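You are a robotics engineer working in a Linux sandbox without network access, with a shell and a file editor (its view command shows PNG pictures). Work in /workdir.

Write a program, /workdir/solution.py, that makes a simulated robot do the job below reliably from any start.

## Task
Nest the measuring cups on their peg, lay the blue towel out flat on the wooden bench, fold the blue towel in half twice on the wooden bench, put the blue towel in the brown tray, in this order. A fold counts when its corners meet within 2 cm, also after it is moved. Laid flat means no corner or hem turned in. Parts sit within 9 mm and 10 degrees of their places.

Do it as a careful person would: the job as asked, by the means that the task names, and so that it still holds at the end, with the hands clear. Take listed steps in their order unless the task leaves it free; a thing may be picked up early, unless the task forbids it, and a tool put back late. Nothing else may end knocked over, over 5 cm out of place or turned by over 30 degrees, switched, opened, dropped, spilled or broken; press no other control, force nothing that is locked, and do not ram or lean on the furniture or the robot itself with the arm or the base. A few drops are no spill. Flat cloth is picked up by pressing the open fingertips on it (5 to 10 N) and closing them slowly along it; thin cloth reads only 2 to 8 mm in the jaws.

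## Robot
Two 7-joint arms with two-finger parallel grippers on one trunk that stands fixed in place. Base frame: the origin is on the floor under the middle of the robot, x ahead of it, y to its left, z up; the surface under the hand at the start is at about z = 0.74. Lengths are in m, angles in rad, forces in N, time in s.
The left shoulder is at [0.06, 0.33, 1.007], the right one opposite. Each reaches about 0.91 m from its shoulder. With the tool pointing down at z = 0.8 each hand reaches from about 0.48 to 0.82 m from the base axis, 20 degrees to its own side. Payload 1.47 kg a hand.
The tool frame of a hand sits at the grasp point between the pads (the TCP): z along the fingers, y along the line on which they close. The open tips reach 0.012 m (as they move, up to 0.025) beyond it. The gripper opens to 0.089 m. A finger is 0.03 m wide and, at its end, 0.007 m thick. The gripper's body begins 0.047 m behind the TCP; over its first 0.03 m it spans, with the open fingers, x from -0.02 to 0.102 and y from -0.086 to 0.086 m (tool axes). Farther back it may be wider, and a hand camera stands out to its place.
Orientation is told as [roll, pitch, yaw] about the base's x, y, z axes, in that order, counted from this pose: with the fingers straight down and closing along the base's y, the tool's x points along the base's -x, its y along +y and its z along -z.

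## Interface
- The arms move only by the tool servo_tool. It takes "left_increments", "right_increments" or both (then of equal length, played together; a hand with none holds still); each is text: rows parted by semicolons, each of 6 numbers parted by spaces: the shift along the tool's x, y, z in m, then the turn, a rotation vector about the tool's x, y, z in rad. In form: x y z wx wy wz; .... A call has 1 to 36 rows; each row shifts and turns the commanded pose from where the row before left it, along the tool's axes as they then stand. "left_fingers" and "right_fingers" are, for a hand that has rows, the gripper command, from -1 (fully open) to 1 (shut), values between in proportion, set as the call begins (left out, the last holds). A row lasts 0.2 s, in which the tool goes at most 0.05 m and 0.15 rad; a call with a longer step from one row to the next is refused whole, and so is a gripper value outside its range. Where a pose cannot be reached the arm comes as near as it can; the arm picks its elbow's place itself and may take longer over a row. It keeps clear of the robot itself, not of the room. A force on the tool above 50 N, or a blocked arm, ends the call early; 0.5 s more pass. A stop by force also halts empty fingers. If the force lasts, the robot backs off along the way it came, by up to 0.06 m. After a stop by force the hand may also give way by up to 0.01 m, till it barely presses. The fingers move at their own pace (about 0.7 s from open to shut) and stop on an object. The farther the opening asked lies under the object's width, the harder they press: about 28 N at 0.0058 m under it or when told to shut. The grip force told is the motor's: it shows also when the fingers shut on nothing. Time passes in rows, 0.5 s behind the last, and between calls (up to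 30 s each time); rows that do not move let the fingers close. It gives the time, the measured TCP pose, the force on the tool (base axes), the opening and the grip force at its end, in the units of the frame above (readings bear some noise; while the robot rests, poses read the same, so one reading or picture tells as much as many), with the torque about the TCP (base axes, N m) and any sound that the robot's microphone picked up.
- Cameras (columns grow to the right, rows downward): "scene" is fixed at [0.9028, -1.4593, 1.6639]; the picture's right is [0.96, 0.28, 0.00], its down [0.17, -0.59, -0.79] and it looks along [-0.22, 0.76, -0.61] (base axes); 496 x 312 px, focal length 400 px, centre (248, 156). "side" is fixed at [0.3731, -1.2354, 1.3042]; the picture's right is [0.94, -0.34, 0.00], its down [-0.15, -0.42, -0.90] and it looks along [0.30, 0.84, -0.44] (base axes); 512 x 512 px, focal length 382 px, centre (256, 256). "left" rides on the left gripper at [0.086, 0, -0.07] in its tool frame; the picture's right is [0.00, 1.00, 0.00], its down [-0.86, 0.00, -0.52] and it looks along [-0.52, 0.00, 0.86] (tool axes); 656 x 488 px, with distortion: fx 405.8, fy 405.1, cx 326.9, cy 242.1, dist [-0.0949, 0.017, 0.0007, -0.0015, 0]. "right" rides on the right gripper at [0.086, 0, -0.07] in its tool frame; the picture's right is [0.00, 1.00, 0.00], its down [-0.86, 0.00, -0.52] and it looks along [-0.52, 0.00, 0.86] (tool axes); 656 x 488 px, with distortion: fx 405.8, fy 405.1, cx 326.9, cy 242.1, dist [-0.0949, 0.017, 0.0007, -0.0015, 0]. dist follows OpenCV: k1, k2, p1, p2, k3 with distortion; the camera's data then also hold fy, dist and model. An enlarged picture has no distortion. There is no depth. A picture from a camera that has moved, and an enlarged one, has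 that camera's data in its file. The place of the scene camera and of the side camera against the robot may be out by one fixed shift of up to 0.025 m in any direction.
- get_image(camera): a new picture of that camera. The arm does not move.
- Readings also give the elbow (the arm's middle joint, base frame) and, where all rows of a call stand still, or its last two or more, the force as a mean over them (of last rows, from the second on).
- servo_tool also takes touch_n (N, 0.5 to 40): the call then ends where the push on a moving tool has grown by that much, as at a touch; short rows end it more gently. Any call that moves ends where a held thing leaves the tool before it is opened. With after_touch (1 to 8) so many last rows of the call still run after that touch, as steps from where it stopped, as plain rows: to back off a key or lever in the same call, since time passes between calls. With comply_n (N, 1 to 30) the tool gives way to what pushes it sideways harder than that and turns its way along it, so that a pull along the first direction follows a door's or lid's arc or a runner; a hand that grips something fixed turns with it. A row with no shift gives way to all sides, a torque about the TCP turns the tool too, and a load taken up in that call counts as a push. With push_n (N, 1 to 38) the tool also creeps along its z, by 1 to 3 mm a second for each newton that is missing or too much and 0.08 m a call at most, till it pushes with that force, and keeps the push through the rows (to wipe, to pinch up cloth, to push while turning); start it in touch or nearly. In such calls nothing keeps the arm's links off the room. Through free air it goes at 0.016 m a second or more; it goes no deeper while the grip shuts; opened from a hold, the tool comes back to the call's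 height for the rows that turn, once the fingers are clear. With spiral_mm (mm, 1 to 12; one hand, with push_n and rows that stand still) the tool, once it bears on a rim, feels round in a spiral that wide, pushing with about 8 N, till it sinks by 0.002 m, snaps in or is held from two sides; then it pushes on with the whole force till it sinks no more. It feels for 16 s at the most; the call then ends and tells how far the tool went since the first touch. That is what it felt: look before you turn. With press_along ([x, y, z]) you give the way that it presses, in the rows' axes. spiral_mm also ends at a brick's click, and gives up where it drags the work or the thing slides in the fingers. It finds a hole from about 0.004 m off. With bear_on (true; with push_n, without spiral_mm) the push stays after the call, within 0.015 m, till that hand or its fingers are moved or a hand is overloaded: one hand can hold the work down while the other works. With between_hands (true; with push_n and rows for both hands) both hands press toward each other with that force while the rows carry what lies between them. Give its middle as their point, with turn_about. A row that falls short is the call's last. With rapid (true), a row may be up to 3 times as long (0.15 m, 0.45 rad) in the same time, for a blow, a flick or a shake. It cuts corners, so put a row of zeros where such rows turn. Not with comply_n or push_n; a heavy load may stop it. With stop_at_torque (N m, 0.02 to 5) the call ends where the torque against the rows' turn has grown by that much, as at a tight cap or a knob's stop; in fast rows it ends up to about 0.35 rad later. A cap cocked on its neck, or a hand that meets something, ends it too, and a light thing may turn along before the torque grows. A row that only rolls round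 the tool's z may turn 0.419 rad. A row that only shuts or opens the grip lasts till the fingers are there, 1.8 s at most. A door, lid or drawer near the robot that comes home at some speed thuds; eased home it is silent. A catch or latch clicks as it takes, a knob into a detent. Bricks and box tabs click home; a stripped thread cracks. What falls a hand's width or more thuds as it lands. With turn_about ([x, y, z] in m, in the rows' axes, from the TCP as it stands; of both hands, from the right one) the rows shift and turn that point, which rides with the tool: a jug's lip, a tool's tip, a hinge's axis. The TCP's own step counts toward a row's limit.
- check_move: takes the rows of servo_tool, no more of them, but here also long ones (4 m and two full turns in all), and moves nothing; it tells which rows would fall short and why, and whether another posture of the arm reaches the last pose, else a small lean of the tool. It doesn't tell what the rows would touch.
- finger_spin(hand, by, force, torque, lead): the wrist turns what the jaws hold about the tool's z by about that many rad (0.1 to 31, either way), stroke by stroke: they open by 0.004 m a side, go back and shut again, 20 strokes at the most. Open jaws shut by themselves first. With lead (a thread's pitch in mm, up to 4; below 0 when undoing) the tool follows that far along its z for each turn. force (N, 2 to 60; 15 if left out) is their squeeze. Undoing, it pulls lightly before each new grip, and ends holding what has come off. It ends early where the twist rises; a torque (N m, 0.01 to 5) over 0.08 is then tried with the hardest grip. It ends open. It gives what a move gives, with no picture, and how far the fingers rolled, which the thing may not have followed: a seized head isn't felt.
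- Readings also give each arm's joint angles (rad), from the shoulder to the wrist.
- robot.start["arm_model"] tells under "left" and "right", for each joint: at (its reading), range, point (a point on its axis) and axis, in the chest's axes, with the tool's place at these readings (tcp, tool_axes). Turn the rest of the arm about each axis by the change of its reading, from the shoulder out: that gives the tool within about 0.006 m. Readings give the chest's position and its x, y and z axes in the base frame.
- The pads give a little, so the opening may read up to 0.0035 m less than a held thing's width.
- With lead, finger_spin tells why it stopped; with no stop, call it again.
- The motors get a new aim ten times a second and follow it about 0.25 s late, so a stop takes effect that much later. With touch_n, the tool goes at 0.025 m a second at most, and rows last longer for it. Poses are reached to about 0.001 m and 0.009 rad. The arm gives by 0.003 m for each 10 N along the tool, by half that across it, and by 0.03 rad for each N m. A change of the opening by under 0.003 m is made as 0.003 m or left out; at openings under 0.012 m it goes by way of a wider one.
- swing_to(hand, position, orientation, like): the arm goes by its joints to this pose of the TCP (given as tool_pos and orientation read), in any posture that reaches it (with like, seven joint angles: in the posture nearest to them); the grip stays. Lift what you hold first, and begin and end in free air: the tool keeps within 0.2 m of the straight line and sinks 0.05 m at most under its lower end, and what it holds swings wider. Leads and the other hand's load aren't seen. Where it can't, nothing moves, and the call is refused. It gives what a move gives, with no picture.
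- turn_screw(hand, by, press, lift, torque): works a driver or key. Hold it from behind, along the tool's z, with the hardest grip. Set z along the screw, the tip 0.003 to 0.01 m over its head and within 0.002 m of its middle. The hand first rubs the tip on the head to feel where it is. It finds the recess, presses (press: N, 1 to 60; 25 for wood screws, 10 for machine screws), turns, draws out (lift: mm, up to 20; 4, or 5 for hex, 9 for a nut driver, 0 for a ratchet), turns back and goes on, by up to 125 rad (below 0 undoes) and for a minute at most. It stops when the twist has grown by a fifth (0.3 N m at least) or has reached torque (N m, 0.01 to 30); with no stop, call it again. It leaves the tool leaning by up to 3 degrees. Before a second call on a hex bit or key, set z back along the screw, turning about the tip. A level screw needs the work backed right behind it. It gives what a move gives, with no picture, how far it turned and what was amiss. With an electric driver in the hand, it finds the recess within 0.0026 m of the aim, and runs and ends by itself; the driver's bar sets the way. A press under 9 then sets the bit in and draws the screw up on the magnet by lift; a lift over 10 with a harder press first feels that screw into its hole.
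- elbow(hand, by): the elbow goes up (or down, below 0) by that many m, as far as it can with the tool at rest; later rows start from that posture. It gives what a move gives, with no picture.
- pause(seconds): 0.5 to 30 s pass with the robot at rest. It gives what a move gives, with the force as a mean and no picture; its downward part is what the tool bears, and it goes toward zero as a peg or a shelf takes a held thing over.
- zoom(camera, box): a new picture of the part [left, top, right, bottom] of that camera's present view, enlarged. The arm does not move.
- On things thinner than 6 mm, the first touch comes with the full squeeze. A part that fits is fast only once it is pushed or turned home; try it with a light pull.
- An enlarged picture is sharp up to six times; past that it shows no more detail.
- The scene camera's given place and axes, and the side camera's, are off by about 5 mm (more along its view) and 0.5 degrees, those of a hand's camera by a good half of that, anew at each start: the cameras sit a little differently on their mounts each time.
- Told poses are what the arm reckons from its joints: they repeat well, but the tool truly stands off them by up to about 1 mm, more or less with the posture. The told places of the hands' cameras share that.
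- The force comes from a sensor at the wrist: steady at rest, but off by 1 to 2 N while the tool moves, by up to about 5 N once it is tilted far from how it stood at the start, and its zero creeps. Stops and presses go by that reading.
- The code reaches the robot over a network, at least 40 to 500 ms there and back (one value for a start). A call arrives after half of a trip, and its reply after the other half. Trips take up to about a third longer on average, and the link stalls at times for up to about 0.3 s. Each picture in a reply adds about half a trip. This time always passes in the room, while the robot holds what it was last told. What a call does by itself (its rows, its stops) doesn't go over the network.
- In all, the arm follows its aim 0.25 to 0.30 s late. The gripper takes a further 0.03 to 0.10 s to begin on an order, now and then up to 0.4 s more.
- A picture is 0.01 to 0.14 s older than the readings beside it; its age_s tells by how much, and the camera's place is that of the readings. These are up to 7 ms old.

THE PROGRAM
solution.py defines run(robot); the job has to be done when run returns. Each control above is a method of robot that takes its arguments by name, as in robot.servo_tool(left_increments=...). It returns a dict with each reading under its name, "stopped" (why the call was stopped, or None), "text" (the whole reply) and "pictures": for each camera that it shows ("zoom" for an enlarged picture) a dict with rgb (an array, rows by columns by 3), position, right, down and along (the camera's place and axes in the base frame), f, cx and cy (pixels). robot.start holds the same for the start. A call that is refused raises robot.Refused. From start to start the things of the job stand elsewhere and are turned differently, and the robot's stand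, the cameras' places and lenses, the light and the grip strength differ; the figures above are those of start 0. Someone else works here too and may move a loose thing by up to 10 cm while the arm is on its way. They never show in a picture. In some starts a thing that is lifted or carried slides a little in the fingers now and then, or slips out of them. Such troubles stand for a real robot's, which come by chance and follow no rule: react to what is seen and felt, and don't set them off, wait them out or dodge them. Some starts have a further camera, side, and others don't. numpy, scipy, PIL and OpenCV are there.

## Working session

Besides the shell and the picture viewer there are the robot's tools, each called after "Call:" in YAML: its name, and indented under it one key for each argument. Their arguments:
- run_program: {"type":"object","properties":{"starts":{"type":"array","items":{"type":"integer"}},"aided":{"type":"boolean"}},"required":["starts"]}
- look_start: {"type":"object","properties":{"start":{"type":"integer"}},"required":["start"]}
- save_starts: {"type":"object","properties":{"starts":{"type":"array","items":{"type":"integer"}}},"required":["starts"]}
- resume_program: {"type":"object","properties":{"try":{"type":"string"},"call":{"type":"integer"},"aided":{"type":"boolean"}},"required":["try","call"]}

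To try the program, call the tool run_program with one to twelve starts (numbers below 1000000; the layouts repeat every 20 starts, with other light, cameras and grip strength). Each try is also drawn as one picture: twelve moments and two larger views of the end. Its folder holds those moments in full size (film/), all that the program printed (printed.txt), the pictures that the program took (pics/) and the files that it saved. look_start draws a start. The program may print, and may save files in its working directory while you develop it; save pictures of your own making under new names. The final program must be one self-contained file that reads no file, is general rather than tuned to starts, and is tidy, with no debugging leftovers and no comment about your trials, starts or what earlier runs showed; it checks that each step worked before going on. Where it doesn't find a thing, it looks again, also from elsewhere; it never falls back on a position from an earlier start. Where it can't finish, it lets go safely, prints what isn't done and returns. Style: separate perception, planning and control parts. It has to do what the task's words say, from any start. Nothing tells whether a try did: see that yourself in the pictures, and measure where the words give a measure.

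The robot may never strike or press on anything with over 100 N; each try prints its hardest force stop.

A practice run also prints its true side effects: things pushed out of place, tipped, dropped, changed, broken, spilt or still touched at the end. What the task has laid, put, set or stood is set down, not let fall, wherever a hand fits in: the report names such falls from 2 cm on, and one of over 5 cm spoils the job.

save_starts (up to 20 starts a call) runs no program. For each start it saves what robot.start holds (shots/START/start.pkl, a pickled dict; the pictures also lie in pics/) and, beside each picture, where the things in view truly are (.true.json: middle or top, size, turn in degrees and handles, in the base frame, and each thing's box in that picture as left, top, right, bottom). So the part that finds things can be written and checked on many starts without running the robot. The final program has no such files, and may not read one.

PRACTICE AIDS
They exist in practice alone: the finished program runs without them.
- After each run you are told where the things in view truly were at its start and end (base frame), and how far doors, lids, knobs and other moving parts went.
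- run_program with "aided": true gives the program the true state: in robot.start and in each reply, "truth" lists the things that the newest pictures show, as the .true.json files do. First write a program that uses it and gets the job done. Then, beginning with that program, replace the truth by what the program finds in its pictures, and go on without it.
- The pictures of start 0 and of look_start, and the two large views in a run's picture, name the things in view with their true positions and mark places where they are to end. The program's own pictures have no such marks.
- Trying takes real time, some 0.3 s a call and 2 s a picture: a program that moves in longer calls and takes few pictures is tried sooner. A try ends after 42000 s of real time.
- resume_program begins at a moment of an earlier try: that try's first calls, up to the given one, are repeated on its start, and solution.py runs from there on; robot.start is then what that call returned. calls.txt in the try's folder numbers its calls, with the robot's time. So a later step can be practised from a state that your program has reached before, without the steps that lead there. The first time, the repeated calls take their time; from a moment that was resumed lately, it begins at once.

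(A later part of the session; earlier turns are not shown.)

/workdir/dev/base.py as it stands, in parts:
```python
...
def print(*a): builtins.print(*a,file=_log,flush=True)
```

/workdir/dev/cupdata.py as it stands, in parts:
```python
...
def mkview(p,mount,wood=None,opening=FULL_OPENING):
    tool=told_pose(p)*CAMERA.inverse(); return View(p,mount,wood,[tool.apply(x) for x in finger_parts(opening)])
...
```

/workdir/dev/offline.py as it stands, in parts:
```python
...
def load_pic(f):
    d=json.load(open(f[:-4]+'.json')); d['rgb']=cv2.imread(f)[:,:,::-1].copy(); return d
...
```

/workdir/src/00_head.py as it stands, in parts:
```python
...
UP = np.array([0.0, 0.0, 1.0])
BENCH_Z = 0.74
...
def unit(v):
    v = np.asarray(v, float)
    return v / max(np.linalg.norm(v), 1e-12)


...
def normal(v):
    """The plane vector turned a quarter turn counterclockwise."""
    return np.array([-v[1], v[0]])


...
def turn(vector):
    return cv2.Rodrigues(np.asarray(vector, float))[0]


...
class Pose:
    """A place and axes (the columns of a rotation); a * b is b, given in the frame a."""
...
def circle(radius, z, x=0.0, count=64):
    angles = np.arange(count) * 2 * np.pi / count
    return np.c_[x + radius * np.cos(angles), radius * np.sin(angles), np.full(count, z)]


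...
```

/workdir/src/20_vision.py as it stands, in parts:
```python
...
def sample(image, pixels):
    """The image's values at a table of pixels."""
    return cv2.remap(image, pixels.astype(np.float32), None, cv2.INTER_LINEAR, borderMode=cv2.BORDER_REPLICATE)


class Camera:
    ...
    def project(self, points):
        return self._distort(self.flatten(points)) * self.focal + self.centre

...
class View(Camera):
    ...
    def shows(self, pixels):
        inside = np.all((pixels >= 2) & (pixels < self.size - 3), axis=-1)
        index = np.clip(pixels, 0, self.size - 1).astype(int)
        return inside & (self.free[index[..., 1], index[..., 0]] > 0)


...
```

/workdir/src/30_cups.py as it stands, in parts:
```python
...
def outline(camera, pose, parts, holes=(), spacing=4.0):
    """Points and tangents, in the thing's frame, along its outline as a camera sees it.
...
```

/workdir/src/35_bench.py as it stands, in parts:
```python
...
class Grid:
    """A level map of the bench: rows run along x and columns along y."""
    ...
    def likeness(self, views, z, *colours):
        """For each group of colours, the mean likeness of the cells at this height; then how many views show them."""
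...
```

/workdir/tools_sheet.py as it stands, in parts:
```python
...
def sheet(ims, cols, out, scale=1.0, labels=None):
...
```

View /workdir/tmp/a.png

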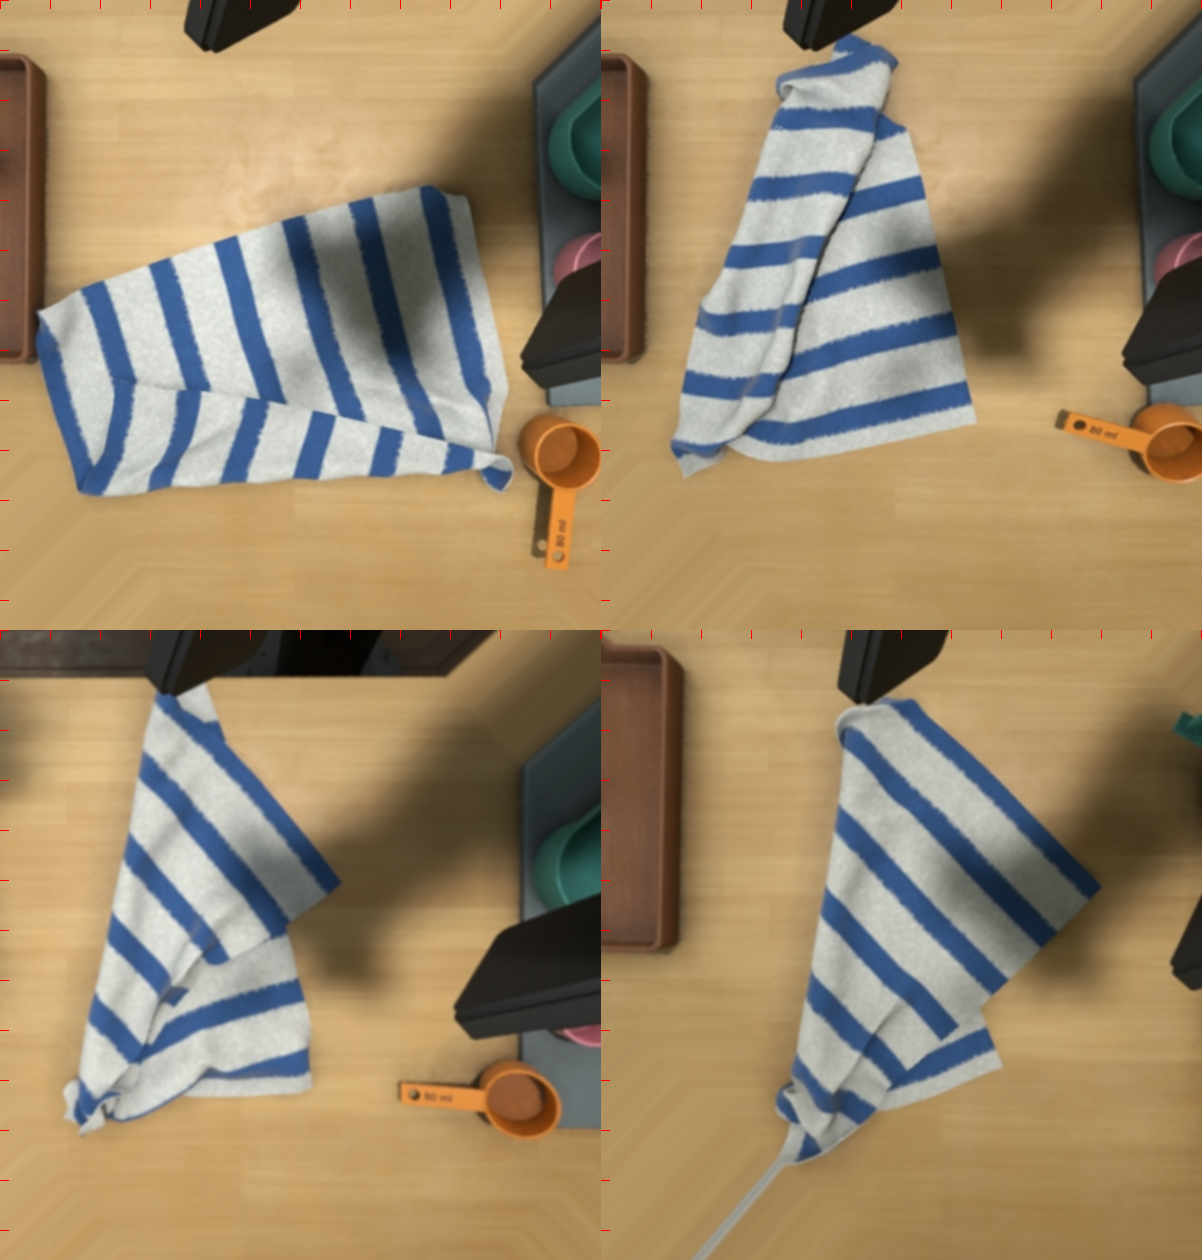

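```bash
cd /workdir && python3 - <<'E'
import json,glob
for s in range(20):
    T={}
    for f in glob.glob(f'shots/{s}/pics/*.true.json'):
        for t in json.load(open(f))['things']: T[t['name']]=t
    b,t,c,w,p=T['wooden bench'],T['linen tray'],T['cup board'],T['blue towel'],T['teal measuring cup']
    print(s,'bench',b['top'][:2],b['size'],b['yaw'],'tray',t['top'][:2],t['yaw'],'board',c['centre'][:2],c['yaw'],'teal',p['centre'][:2],p['yaw'],'towel',w['centre'][:2])
E
ls runs/00[3-7]*/pics/*_left.png | grep -v 000_ | wc -l; grep -h TOWEL runs/006_start7/log.txt | head -3
```

```text
0 bench [0.665, -0.16] [1.18, 0.78] -90.0 tray [0.472, -0.551] -80.0 board [0.535, 0.232] -91.0 teal [0.438, 0.175] -91.0 towel [0.412, -0.174]
1 bench [0.665, -0.06] [1.18, 0.78] -90.0 tray [0.459, -0.418] -103.0 board [0.476, 0.299] -93.0 teal [0.376, 0.245] -93.0 towel [0.448, -0.02]
2 bench [0.615, -0.11] [1.18, 0.78] -90.0 tray [0.424, -0.418] -94.0 board [0.441, 0.244] -90.0 teal [0.344, 0.186] -90.0 towel [0.403, -0.055]
3 bench [0.665, -0.11] [1.18, 0.78] -90.0 tray [0.472, -0.387] -108.0 board [0.485, 0.265] -90.0 teal [0.407, 0.136] -15.0 towel [0.475, -0.034]
4 bench [0.615, -0.11] [1.18, 0.78] -90.0 tray [0.398, -0.419] -80.0 board [0.466, 0.288] -97.0 teal [0.352, 0.195] -29.0 towel [0.422, -0.187]
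5 bench [0.615, -0.06] [1.18, 0.78] -90.0 tray [0.395, -0.432] -91.0 board [0.468, 0.34] -95.0 teal [0.367, 0.225] -28.0 towel [0.445, -0.039]
6 bench [0.615, -0.06] [1.18, 0.78] -90.0 tray [0.428, -0.435] -88.0 board [0.447, 0.323] -88.0 teal [0.335, 0.226] -100.0 towel [0.435, -0.12]
7 bench [0.615, -0.11] [1.18, 0.78] -90.0 tray [0.434, -0.468] -91.0 board [0.443, 0.248] -88.0 teal [0.349, 0.186] -88.0 towel [0.412, -0.042]
8 bench [0.665, -0.06] [1.18, 0.78] -90.0 tray [0.459, -0.446] -95.0 board [0.483, 0.301] -91.0 teal [0.386, 0.244] -91.0 towel [0.522, -0.045]
9 bench [0.615, -0.11] [1.18, 0.78] -90.0 tray [0.407, -0.401] -79.0 board [0.452, 0.268] -93.0 teal [0.313, 0.208] -72.0 towel [0.495, -0.078]
10 bench [0.615, -0.11] [1.18, 0.78] -90.0 tray [0.425, -0.451] -79.0 board [0.439, 0.279] -88.0 teal [0.348, 0.191] 13.0 towel [0.452, -0.117]
11 bench [0.665, -0.06] [1.18, 0.78] -90.0 tray [0.474, -0.368] -69.0 board [0.482, 0.288] -95.0 teal [0.38, 0.239] -95.0 towel [0.438, -0.072]
12 bench [0.615, -0.11] [1.18, 0.78] -90.0 tray [0.419, -0.491] -83.0 board [0.45, 0.297] -90.0 teal [0.353, 0.239] -90.0 towel [0.445, -0.128]
13 bench [0.615, -0.11] [1.18, 0.78] -90.0 tray [0.397, -0.45] -85.0 board [0.451, 0.258] -83.0 teal [0.373, 0.189] -83.0 towel [0.371, -0.082]
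14 bench [0.615, 0.04] [1.18, 0.78] -90.0 tray [0.425, -0.349] -65.0 board [0.468, 0.408] -85.0 teal [0.343, 0.305] -72.0 towel [0.398, -0.031]
15 bench [0.615, -0.01] [1.18, 0.78] -90.0 tray [0.401, -0.383] -79.0 board [0.451, 0.362] -77.0 teal [0.371, 0.283] -77.0 towel [0.467, 0.046]
16 bench [0.615, -0.11] [1.18, 0.78] -90.0 tray [0.414, -0.437] -101.0 board [0.478, 0.268] -85.0 teal [0.387, 0.201] -85.0 towel [0.455, -0.13]
17 bench [0.615, -0.11] [1.18, 0.78] -90.0 tray [0.429, -0.434] -106.0 board [0.454, 0.292] -88.0 teal [0.36, 0.23] -88.0 towel [0.43, -0.077]
18 bench [0.615, -0.11] [1.18, 0.78] -90.0 tray [0.434, -0.418] -78.0 board [0.435, 0.265] -90.0 teal [0.338, 0.207] -90.0 towel [0.382, -0.082]
19 bench [0.665, -0.06] [1.18, 0.78] -90.0 tray [0.468, -0.441] -108.0 board [0.49, 0.297] -86.0 teal [0.388, 0.235] -119.0 towel [0.486, -0.116]
33
   TOWEL open 0.4 top 0.776 [[0.477, -0.082, 0.743], [0.401, 0.012, 0.741], [0.391, -0.135, 0.744], [0.78, -0.15, 0.747]] {}
   TOWEL open 0.24 top 1.073 [[0.637, -0.019, 0.788], [0.345, 0.042, 0.953], [0.354, -0.029, 0.954], [0.757, -0.041, 1.038]] {}
   TOWEL open 0.55 top 0.773 [[0.645, -0.028, 0.741], [0.266, -0.133, 0.741], [0.317, -0.199, 0.741], [0.692, -0.312, 0.762]] {}
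```

```bash
cd /workdir && cat > src/37_towel.py <<'E'


# ----------------------------------------------------------------------------
# Perception: the towel
# ----------------------------------------------------------------------------
TOWEL_LENGTH, TOWEL_WIDTH, CLOTH_Z = 0.45, 0.30, BENCH_Z + 0.002
BLUE, PALE, BARE = range(3)
# The stripes run along the short edges; these are the bands next to each of the two hems.
HEM_BANDS = {"blue": [(0.0, 0.017, BLUE), (0.017, 0.062, PALE)],
             "white": [(0.0, 0.018, PALE), (0.018, 0.041, BLUE), (0.041, 0.062, PALE)]}
CLEAN = 0.75


class Corner:
    """A corner of the towel, with the ways along its long edge and along its hem, and how well it shows."""

    def __init__(self, place, inward, along, hem=None, score=0.0):
        self.place, self.inward, self.along, self.hem, self.score = place, inward, along, hem, score

    def at(self, inward, along):
        return self.place + inward * self.inward + along * self.along


@lru_cache(maxsize=None)
def corner_patches(hem):
    """The patches of one colour in and around a corner, as (points, colour)."""
    def patch(inward, along):
        return np.dstack(np.meshgrid(np.linspace(*inward, 5), np.linspace(*along, 5))).reshape(-1, 2)

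    patches = [(patch((near + 0.003, far - 0.003), across), colour) for near, far, colour in HEM_BANDS[hem]
               for across in ((0.003, 0.02), (0.024, 0.045))]
    patches += [(patch((-0.012, -0.003), across), BARE) for across in ((-0.008, 0.02), (0.024, 0.045))]
    patches += [(patch(along, (-0.012, -0.003)), BARE) for along in ((0.0, 0.025), (0.03, 0.055))]
    return np.array([points for points, _ in patches]), np.array([colour for _, colour in patches])


class TowelMap:
    """The towel seen from above: the colours of the bench's cells and the towel's outline among them."""

    def __init__(self, views, scene):
        self.grid = Grid(0.002, (0.16, -0.7), (1.0, 0.45))
        blue, pale, wood, count = self.grid.likeness(views, CLOTH_Z, ("blue",), ("white", "grey"), ("wood", "yellow"))
        self.colours, self.seen = np.dstack([blue, pale, wood]), count > 0
        cloth = (blue + pale > 0.5) & scene.may_be_cloth(self.grid.xy)
        cloth = cv2.morphologyEx(cloth.astype(np.uint8), cv2.MORPH_OPEN, np.ones((3, 3), np.uint8))
        _, labels = cv2.connectedComponents(cloth)
        stripes = np.bincount(labels.ravel(), ((blue > 0.6) & (cloth > 0)).ravel())
        self.found = stripes.max() * self.grid.step ** 2 > 0.0008
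        self.mask = np.zeros_like(cloth)
        if self.found:
            contour = max(cv2.findContours((labels == stripes.argmax()).astype(np.uint8), cv2.RETR_EXTERNAL,
                                           cv2.CHAIN_APPROX_NONE)[0], key=len)
            cv2.fillPoly(self.mask, [contour], 1)
            self.outline = self.grid.points(contour[:, 0])
            self.points = self.grid.xy[self.mask > 0]
            self.middle, self.area = self.points.mean(0), len(self.points) * self.grid.step ** 2

    def colours_at(self, points):
        cells = self.grid.cells(points)
        return sample(self.colours, cells.reshape(len(cells), -1, 2)).reshape(cells.shape[:-1] + (3,))

    def tips(self, radius=0.025):
        """The points at which the outline juts out, each with the way into the cloth."""
        near = [self.points[np.linalg.norm(self.points - point, axis=1) < radius] for point in self.outline[::2]]
        shares = np.array([len(points) for points in near]) * self.grid.step ** 2 / (np.pi * radius ** 2)
        tips = []
        for k in np.argsort(shares):
            point = self.outline[2 * k]
            if shares[k] < 0.44 and all(np.linalg.norm(point - other) > radius for other, _ in tips):
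                tips.append((point, unit(near[k].mean(0) - point)))
        return tips

    def match_corner(self, guess, hem, reach, twist):
        """The corner with this hem that shows best within reach and twist of a guess."""
        patches, colours = corner_patches(hem)
        shifts = np.dstack(np.meshgrid(*[np.linspace(-reach, reach, 7)] * 2)).reshape(-1, 2)
        frames = np.array([[guess.inward, guess.along] @ turn(-angle * UP)[:2, :2] for angle in np.linspace(-twist, twist, 9)])
        points = guess.place + shifts[:, None, None, None] + (patches @ frames[:, None])
        shown = self.colours_at(points.reshape((-1,) + points.shape[2:])).mean(2)[:, np.arange(len(colours)), colours]
        best = (shown.mean(1) + 0.3 * shown.min(1)).argmax()
        return Corner(guess.place + shifts[best // len(frames)], *frames[best % len(frames)], hem, float(shown[best].min()))

    def corners(self):
        """For each tip of the outline the corner that it is most like, the best first."""
        corners = []
        for point, way in self.tips():
            edges = unit(way + normal(way)), unit(way - normal(way))
            guess = max((self.match_corner(Corner(point, *edges[::order]), hem, 0.009, 0.4)
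                         for order in (1, -1) for hem in HEM_BANDS), key=lambda corner: corner.score)
            corner = self.match_corner(guess, guess.hem, 0.003, 0.08)
            corners.append(corner if corner.score > 0.3 else Corner(point, *edges))
        return sorted(corners, key=lambda corner: -corner.score)
E
cat > dev/towelviz.py <<'E'
def draw_map(m, corners=(), low=(0.2,-0.5), high=(0.86,0.22), sc=1.0, views=None, extra=()):
    g=Grid(0.002/sc,low,high)
    if views:
        v=views[0]; px=v.project(np.dstack([g.xy,np.full(g.xy.shape[:2],CLOTH_Z)])); im=sample(v.rgb,px)[...,::-1].astype(np.uint8).copy(); im[~v.shows(px)]//=3
    else:
        c=m.colours_at(g.xy); im=np.clip(c@np.array([[200,80,30],[230,230,230],[60,120,150.]]),0,255).astype(np.uint8)
    P=lambda p:tuple(np.round(g.cells(p)).astype(int))
    if m.found:
        for p in m.outline[::3]: cv2.circle(im,P(p),0,(0,200,0))
    for c in corners:
        col=(0,255,0) if c.score>CLEAN else (0,200,255) if c.score>0.3 else (0,0,255)
        cv2.line(im,P(c.place),P(c.at(0.05,0)),col); cv2.line(im,P(c.place),P(c.at(0,0.025)),col)
        if c.score>0.3: cv2.putText(im,'%s%.2f'%(c.hem[0],c.score),P(c.at(-0.015,-0.02)),0,0.4,(0,0,0),1,cv2.LINE_AA)
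    for p in extra: cv2.circle(im,P(p),3,(255,0,255),1)
    return im
E
cat > dev/t2.py <<'E'
exec(open('/workdir/dev/cupdata.py').read())
for f in ('src/35_bench.py','src/37_towel.py','dev/towelviz.py'): exec(open('/workdir/'+f).read())
class Sc:
    def may_be_cloth(s,xy): return (xy[...,1]<0.1)&(xy[...,0]>0.225)
ims=[];L=[]
for f in sorted(glob.glob('/workdir/runs/00[3-7]*/pics/*_left.png')):
    if '000_' in f: continue
    p=load_pic(f)
    if p['along'][2]>-0.9: continue
    v=mkview(p,Pose()); t=time.time(); m=TowelMap([v],Sc())
    if not m.found: continue
    C=m.corners(); ims.append(draw_map(m,C,views=[v])); L.append(f.split('/')[-3]+' %.1fs'%(time.time()-t))
sheet(ims[:20],5,'/workdir/tmp/a.png',1,L)
E
rm -f tmp/a.png; python3 dev/t2.py
```

```text
(no output)
```

View /workdir/tmp/a.png

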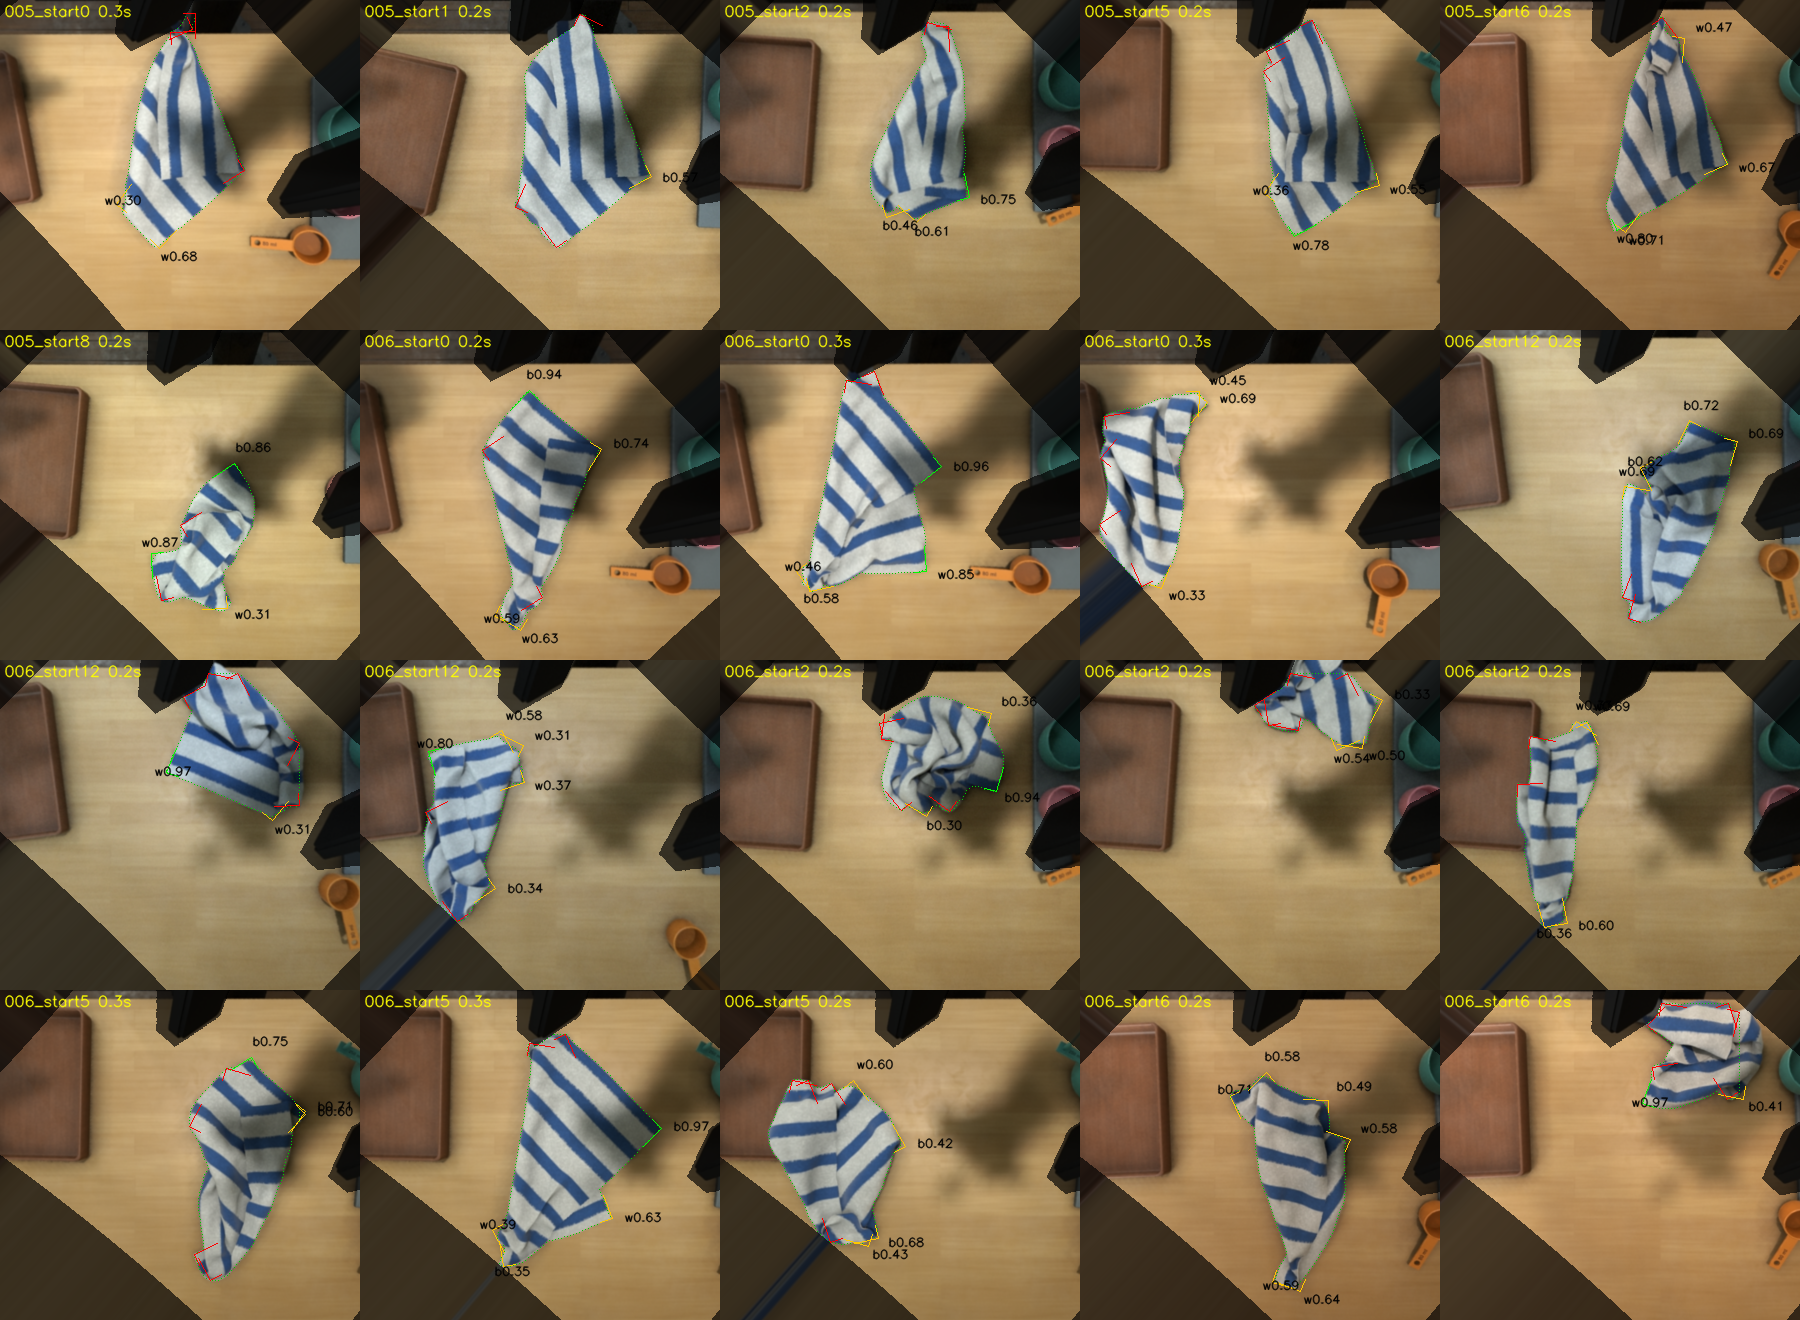

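```bash
cd /workdir && sed -n '/^def run/,$p' runs/005_start1/solution.py | head -50; grep -h TOWEL runs/005_start{0,1,5,6}/log.txt; cat > dev/t3.py <<'E'
exec(open('/workdir/dev/t2.py').read().split('ims=[]')[0])
ims=[]
for s in (0,1,5,6):
    f=sorted(glob.glob(f'/workdir/runs/005_start{s}/pics/*_left.png'))[-1]
    v=mkview(load_pic(f),Pose()); m=TowelMap([v],Sc()); ims.append(draw_map(m,[],(0.2,-0.3),(0.75,0.05),2.4,views=[v]))
sheet(ims,4,'/workdir/tmp/a.png',1)
E
rm tmp/a.png; python3 dev/t3.py
```

```text
def run(robot):
    r=Spy(robot); a=Arms(r); s=start_no()
    tw=r.thing('towel'); ctr=np.array(tw['centre']); k=np.array(tw['own_corners'][3]); yc=gap_y(r)
    d=unit((ctr-k)[:2]); g=k[:2]+0.015*d
    a.travel({'left':park('left')})
    pinch(a,{'right':(g,heading(d))})
    yaw=heading(-a.axes('right')[:2,0])
    a.follow({'right':[(np.array([0.45,yc,1.0]),tool_axes(yaw,(0.2,0))),(np.array([0.66,yc,1.27]),tool_axes(yaw,(0.9,0)))]})
    r.towel('side')
    a.follow({'right':[(np.array([0.74,yc,1.22]),tool_axes(yaw,(0.9,0))),(np.array([0.62,yc,1.08]),tool_axes(yaw,(0.6,0))),(np.array([0.42,yc,0.90]),tool_axes(yaw,(0.2,0))),(np.array([0.27,yc,0.78]),tool_axes(yaw,(0.0,0)))]})
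    a.grip({'right':0.06})
    a.shift({'right':0.15*UP})
    a.travel({'right':park('right'),'left':look_pose('left',(0.5,yc))},openings={'left':0.089,'right':0.089})
    r.towel('left')
   TOWEL open 0.13 top 1.279 [[0.711, -0.191, 0.954], [0.724, -0.158, 0.758], [0.69, -0.135, 0.878], [0.675, -0.162, 1.261]] {}
   TOWEL open 0.4 top 0.792 [[0.558, -0.179, 0.745], [0.662, -0.169, 0.741], [0.547, -0.093, 0.743], [0.256, -0.159, 0.772]] {}
   TOWEL open 0.12 top 1.271 [[0.685, -0.113, 0.935], [0.696, -0.076, 0.767], [0.657, -0.037, 0.897], [0.698, -0.104, 1.257]] {}
   TOWEL open 0.5 top 0.774 [[0.565, -0.091, 0.742], [0.675, -0.093, 0.741], [0.47, -0.019, 0.741], [0.257, -0.107, 0.729]] {}
   TOWEL open 0.13 top 1.27 [[0.719, -0.114, 0.938], [0.702, -0.047, 0.78], [0.683, 0.005, 0.912], [0.645, -0.046, 1.215]] {}
   TOWEL open 0.42 top 0.777 [[0.562, -0.088, 0.777], [0.649, -0.049, 0.742], [0.419, 0.024, 0.741], [0.292, -0.134, 0.741]] {}
   TOWEL open 0.13 top 1.26 [[0.703, -0.117, 0.944], [0.636, -0.11, 0.765], [0.682, -0.046, 0.899], [0.679, -0.082, 1.217]] {}
   TOWEL open 0.36 top 0.775 [[0.558, -0.058, 0.76], [0.652, -0.123, 0.741], [0.556, -0.036, 0.745], [0.32, -0.073, 0.754]] {}
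```

View /workdir/tmp/a.png

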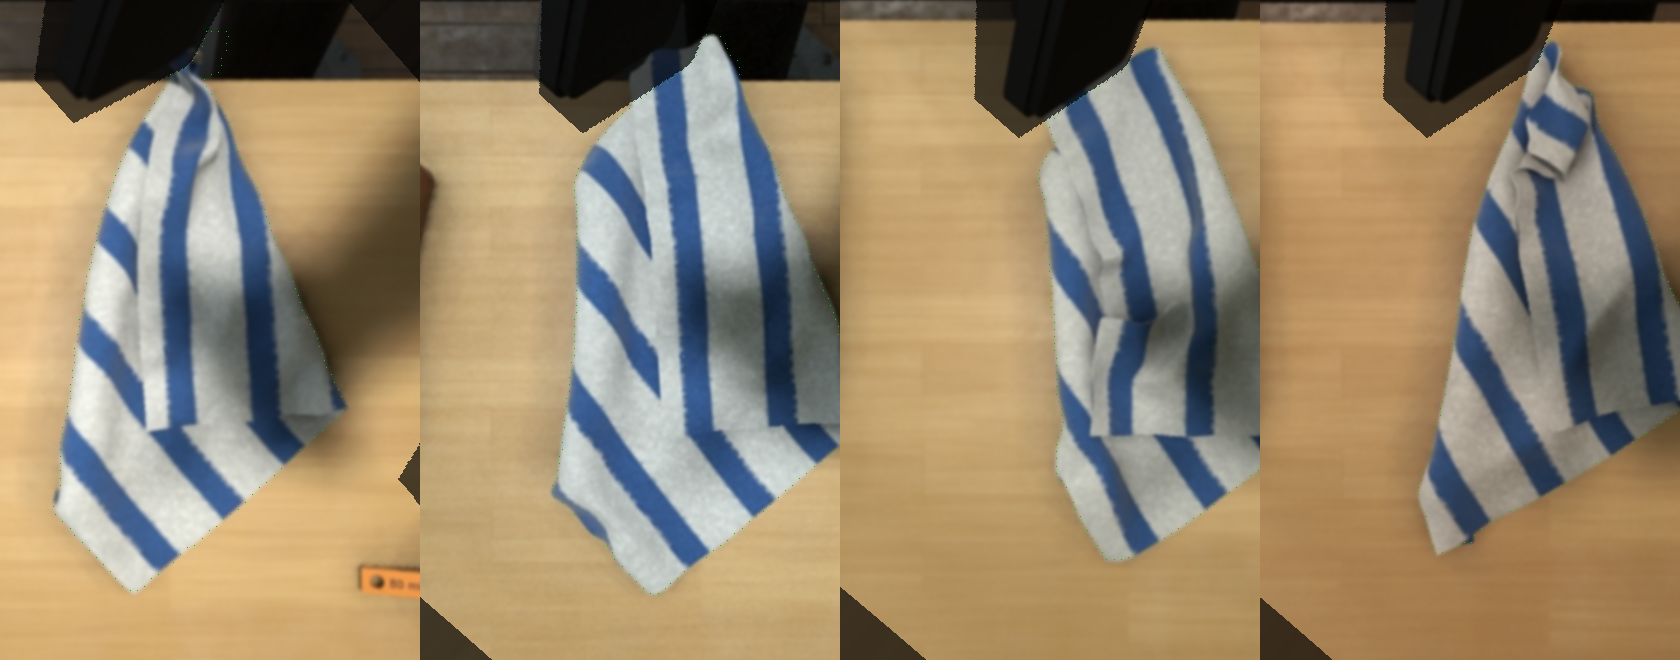

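```bash
cd /workdir && sed -n 1,60p src/42_plan_cups.py && grep -n "def \|^class " src/30_cups.py && sed -n '/^def cup_parts/,/^def /p' src/30_cups.py | head -30; grep -h -A0 "push_n" runs/006_start{0,2,5}/log.txt | cut -c1-200 | head -12
```

```text
# ----------------------------------------------------------------------------
# Planning: cups
# ----------------------------------------------------------------------------
NEST_STEP = 0.005
CARRY_Z = BENCH_Z + BOARD_THICK + CUP_HEIGHT + PEG_HEIGHT + 0.01
SLACK_OPENING = 0.022
APPROACH = Pose([0, 0, -0.05])
LYING = 0.9  # the tilt from which a cup has to be stood up first


def box_gap(points, low, high):
    beyond = np.maximum(np.subtract(low, points), np.subtract(points, high))
    return np.linalg.norm(np.maximum(beyond, 0), axis=-1) + np.minimum(beyond.max(-1), 0)


def cup_gap(cup, points, handle=True):
    """How far each point lies from a cup, its body taken as solid."""
    local = cup.pose.inverse().apply(points)
    radial = np.c_[np.hypot(local[:, 0], local[:, 1]), local[:, 2]]
    gaps = box_gap(radial, (-1, -CUP_HEIGHT), (CUP_RADIUS[cup.name], 0))
    for part in cup_parts(cup.name)[1:] if handle else []:
        gaps = np.minimum(gaps, box_gap(local, part.min(0), part.max(0)))
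    return gaps


def room_at(points, cups, board):
    """The least gap between these points and the bench, the board and the cups."""
    gaps = [points[:, 2] - BENCH_Z] + [cup_gap(cup, points) for cup in cups]
    if board is not None:
        gaps.append(np.maximum(board.gap(points), points[:, 2] - BENCH_Z - BOARD_THICK))
    return min(gap.min() for gap in gaps)


def filled(parts):
    """Points all over and through these convex bodies."""
    shares = np.linspace(0, 1, 6)[:, None, None, None]
    return np.unique(np.concatenate([(shares * part[:, None] + (1 - shares) * part[None]).reshape(-1, 3)
                                     for part in parts]).round(4), axis=0)


@lru_cache(maxsize=None)
def hand_points(opening):
    return filled(hand_parts(opening))


class Hold:
    """A way to hold a cup: the tool's pose in the cup's frame, and the width between the pads."""

    def __init__(self, tool, width):
        self.tool, self.width = tool, width
        self.opening = min(width + SLACK_OPENING, FULL_OPENING)


def handle_holds(name):
    """Holds on the edges of a cup's handle, each with its drawback."""
    for along in np.linspace(CUP_RADIUS[name] + 0.021, 0.082, 4):
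        for yaw in (0.0, np.pi):
            for pitch in (0.0, 0.2, -0.2, 0.4, -0.4):
21:def cup_parts(name, nested=False):
37:def hull_of(camera, pose, part):
44:def depth_within(flat, ring):
51:def outline(camera, pose, parts, holes=(), spacing=4.0):
78:def colour_edges(view, name, pixels, normals, reach):
88:def sharp_edges(view, pixels, normals, reach):
96:class Cup:
99:    def __init__(self, name, pose, share=0.0):
103:    def tilt(self):
106:    def parts(self):
110:def sight_cup(view, name, pose, reach, sharp, nested=False):
127:def borne_out(name, pose, views, nested=False):
134:def fit_cup(name, pose, views, reaches=(12, 8, 5, 3), slack=FREE, sharp=True, nested=False):
143:def levelled(pose):
147:def fit_peg_cup(pose, view, inner):
153:def peg_shows(view, peg_cup):
159:def refine_mount(mount, views, cups):
170:def cup_spots(view, name):
186:def cup_guesses(name, spot, views):
207:def find_cup(name, views):
def cup_parts(name, nested=False):
    """The convex parts of a cup, each as its corner points: body, handle and, on the biggest, the peg.

    Of a nested cup only what shows is given: the body and peg of the biggest, the rim and handle of the others.
    """
    wall = [(0.0005, 0.0), (0.0, -0.0005), (0.001, -0.036), (0.0022, -0.0388), (0.005, -CUP_HEIGHT)]
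    if nested and name != PEG_CUP:
        wall = wall[:2] + [(0.0002, -0.008)]
    body = np.concatenate([circle(CUP_RADIUS[name] - inset, z) for inset, z in wall])
    handle = box((CUP_RADIUS[name] - 0.002, HANDLE_END), (-HANDLE_HALF, HANDLE_HALF), (HANDLE_TOP, HANDLE_UNDER))
    if name != PEG_CUP:
        return [body, handle]
    peg = [(PEG_RADIUS, 0.008 * nested), (PEG_RADIUS, PEG_HEIGHT - 0.0043), (0.0012, PEG_HEIGHT)]
    return [body] + [handle] * (not nested) + [np.concatenate([circle(radius, z, HOLE_X, 12) for radius, z in peg])]


def hull_of(camera, pose, part):
#5 t=11.9 w=19 servo[6] push_n=6 right_fi=1.0 r [ 0.369 -0.272  0.768] [ 0.   -0.   -0.42] F[-1.5 -0.7  8.3] op0.0024/28 q[ 1.4 -0.2 -1.3  2.8 -0.4  0.4 -2.2]  
--
#15 t=41.6 w=52 servo[6] push_n=6 left_fin=1.0 right_fi=1.0 l [ 0.37  -0.147  0.767] [-0.    0.    1.53] F[-0.4 -0.1  6. ] op0.0040/6 q[ 0.6  0.7  0.4  1.8 -0.4  0.8 -0.4] | r [ 0.749 -0.207  0.767] [
--
#29 t=68.6 w=9 servo[6] push_n=6 left_fin=1.0 right_fi=1.0 l [ 0.642 -0.113  0.844] [-0.01  0.06  2.22] F[-0.4 -0.1  0. ] op0.0000/22 q[ 0.6  1.2  0.2  0.5 -0.2  1.4 -0.2] | r [ 0.271 -0.204  0.766] [
--
#5 t=12.2 w=13 servo[6] push_n=6 right_fi=1.0 r [ 0.346 -0.153  0.767] [ 0.   -0.   -0.53] F[ 0.  -0.4  6.9] op0.0000/22 q[ 0.6  0.  -0.   2.7  0.   0.4 -2.1]  
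--
#15 t=39.4 w=49 servo[6] push_n=6 left_fin=1.0 right_fi=1.0 l [ 0.418 -0.016  0.775] [-0.01  0.01  2.78] F[1.1 0.9 6.4] op0.0071/20 q[ 0.8  0.4 -0.1  2.1  0.   0.6  0.4] | r [ 0.332 -0.163  0.767] [ 0
--
#29 t=71.2 w=22 servo[6] push_n=6 left_fin=1.0 right_fi=1.0 l [0.325 0.019 0.767] [-0.    0.01  2.46] F[-0.7 -0.2  6.4] op0.0000/23 q[ 0.8  0.2  0.   2.5 -0.   0.5  0.2] | r [ 0.256 -0.104  0.773] [ 0
--
```

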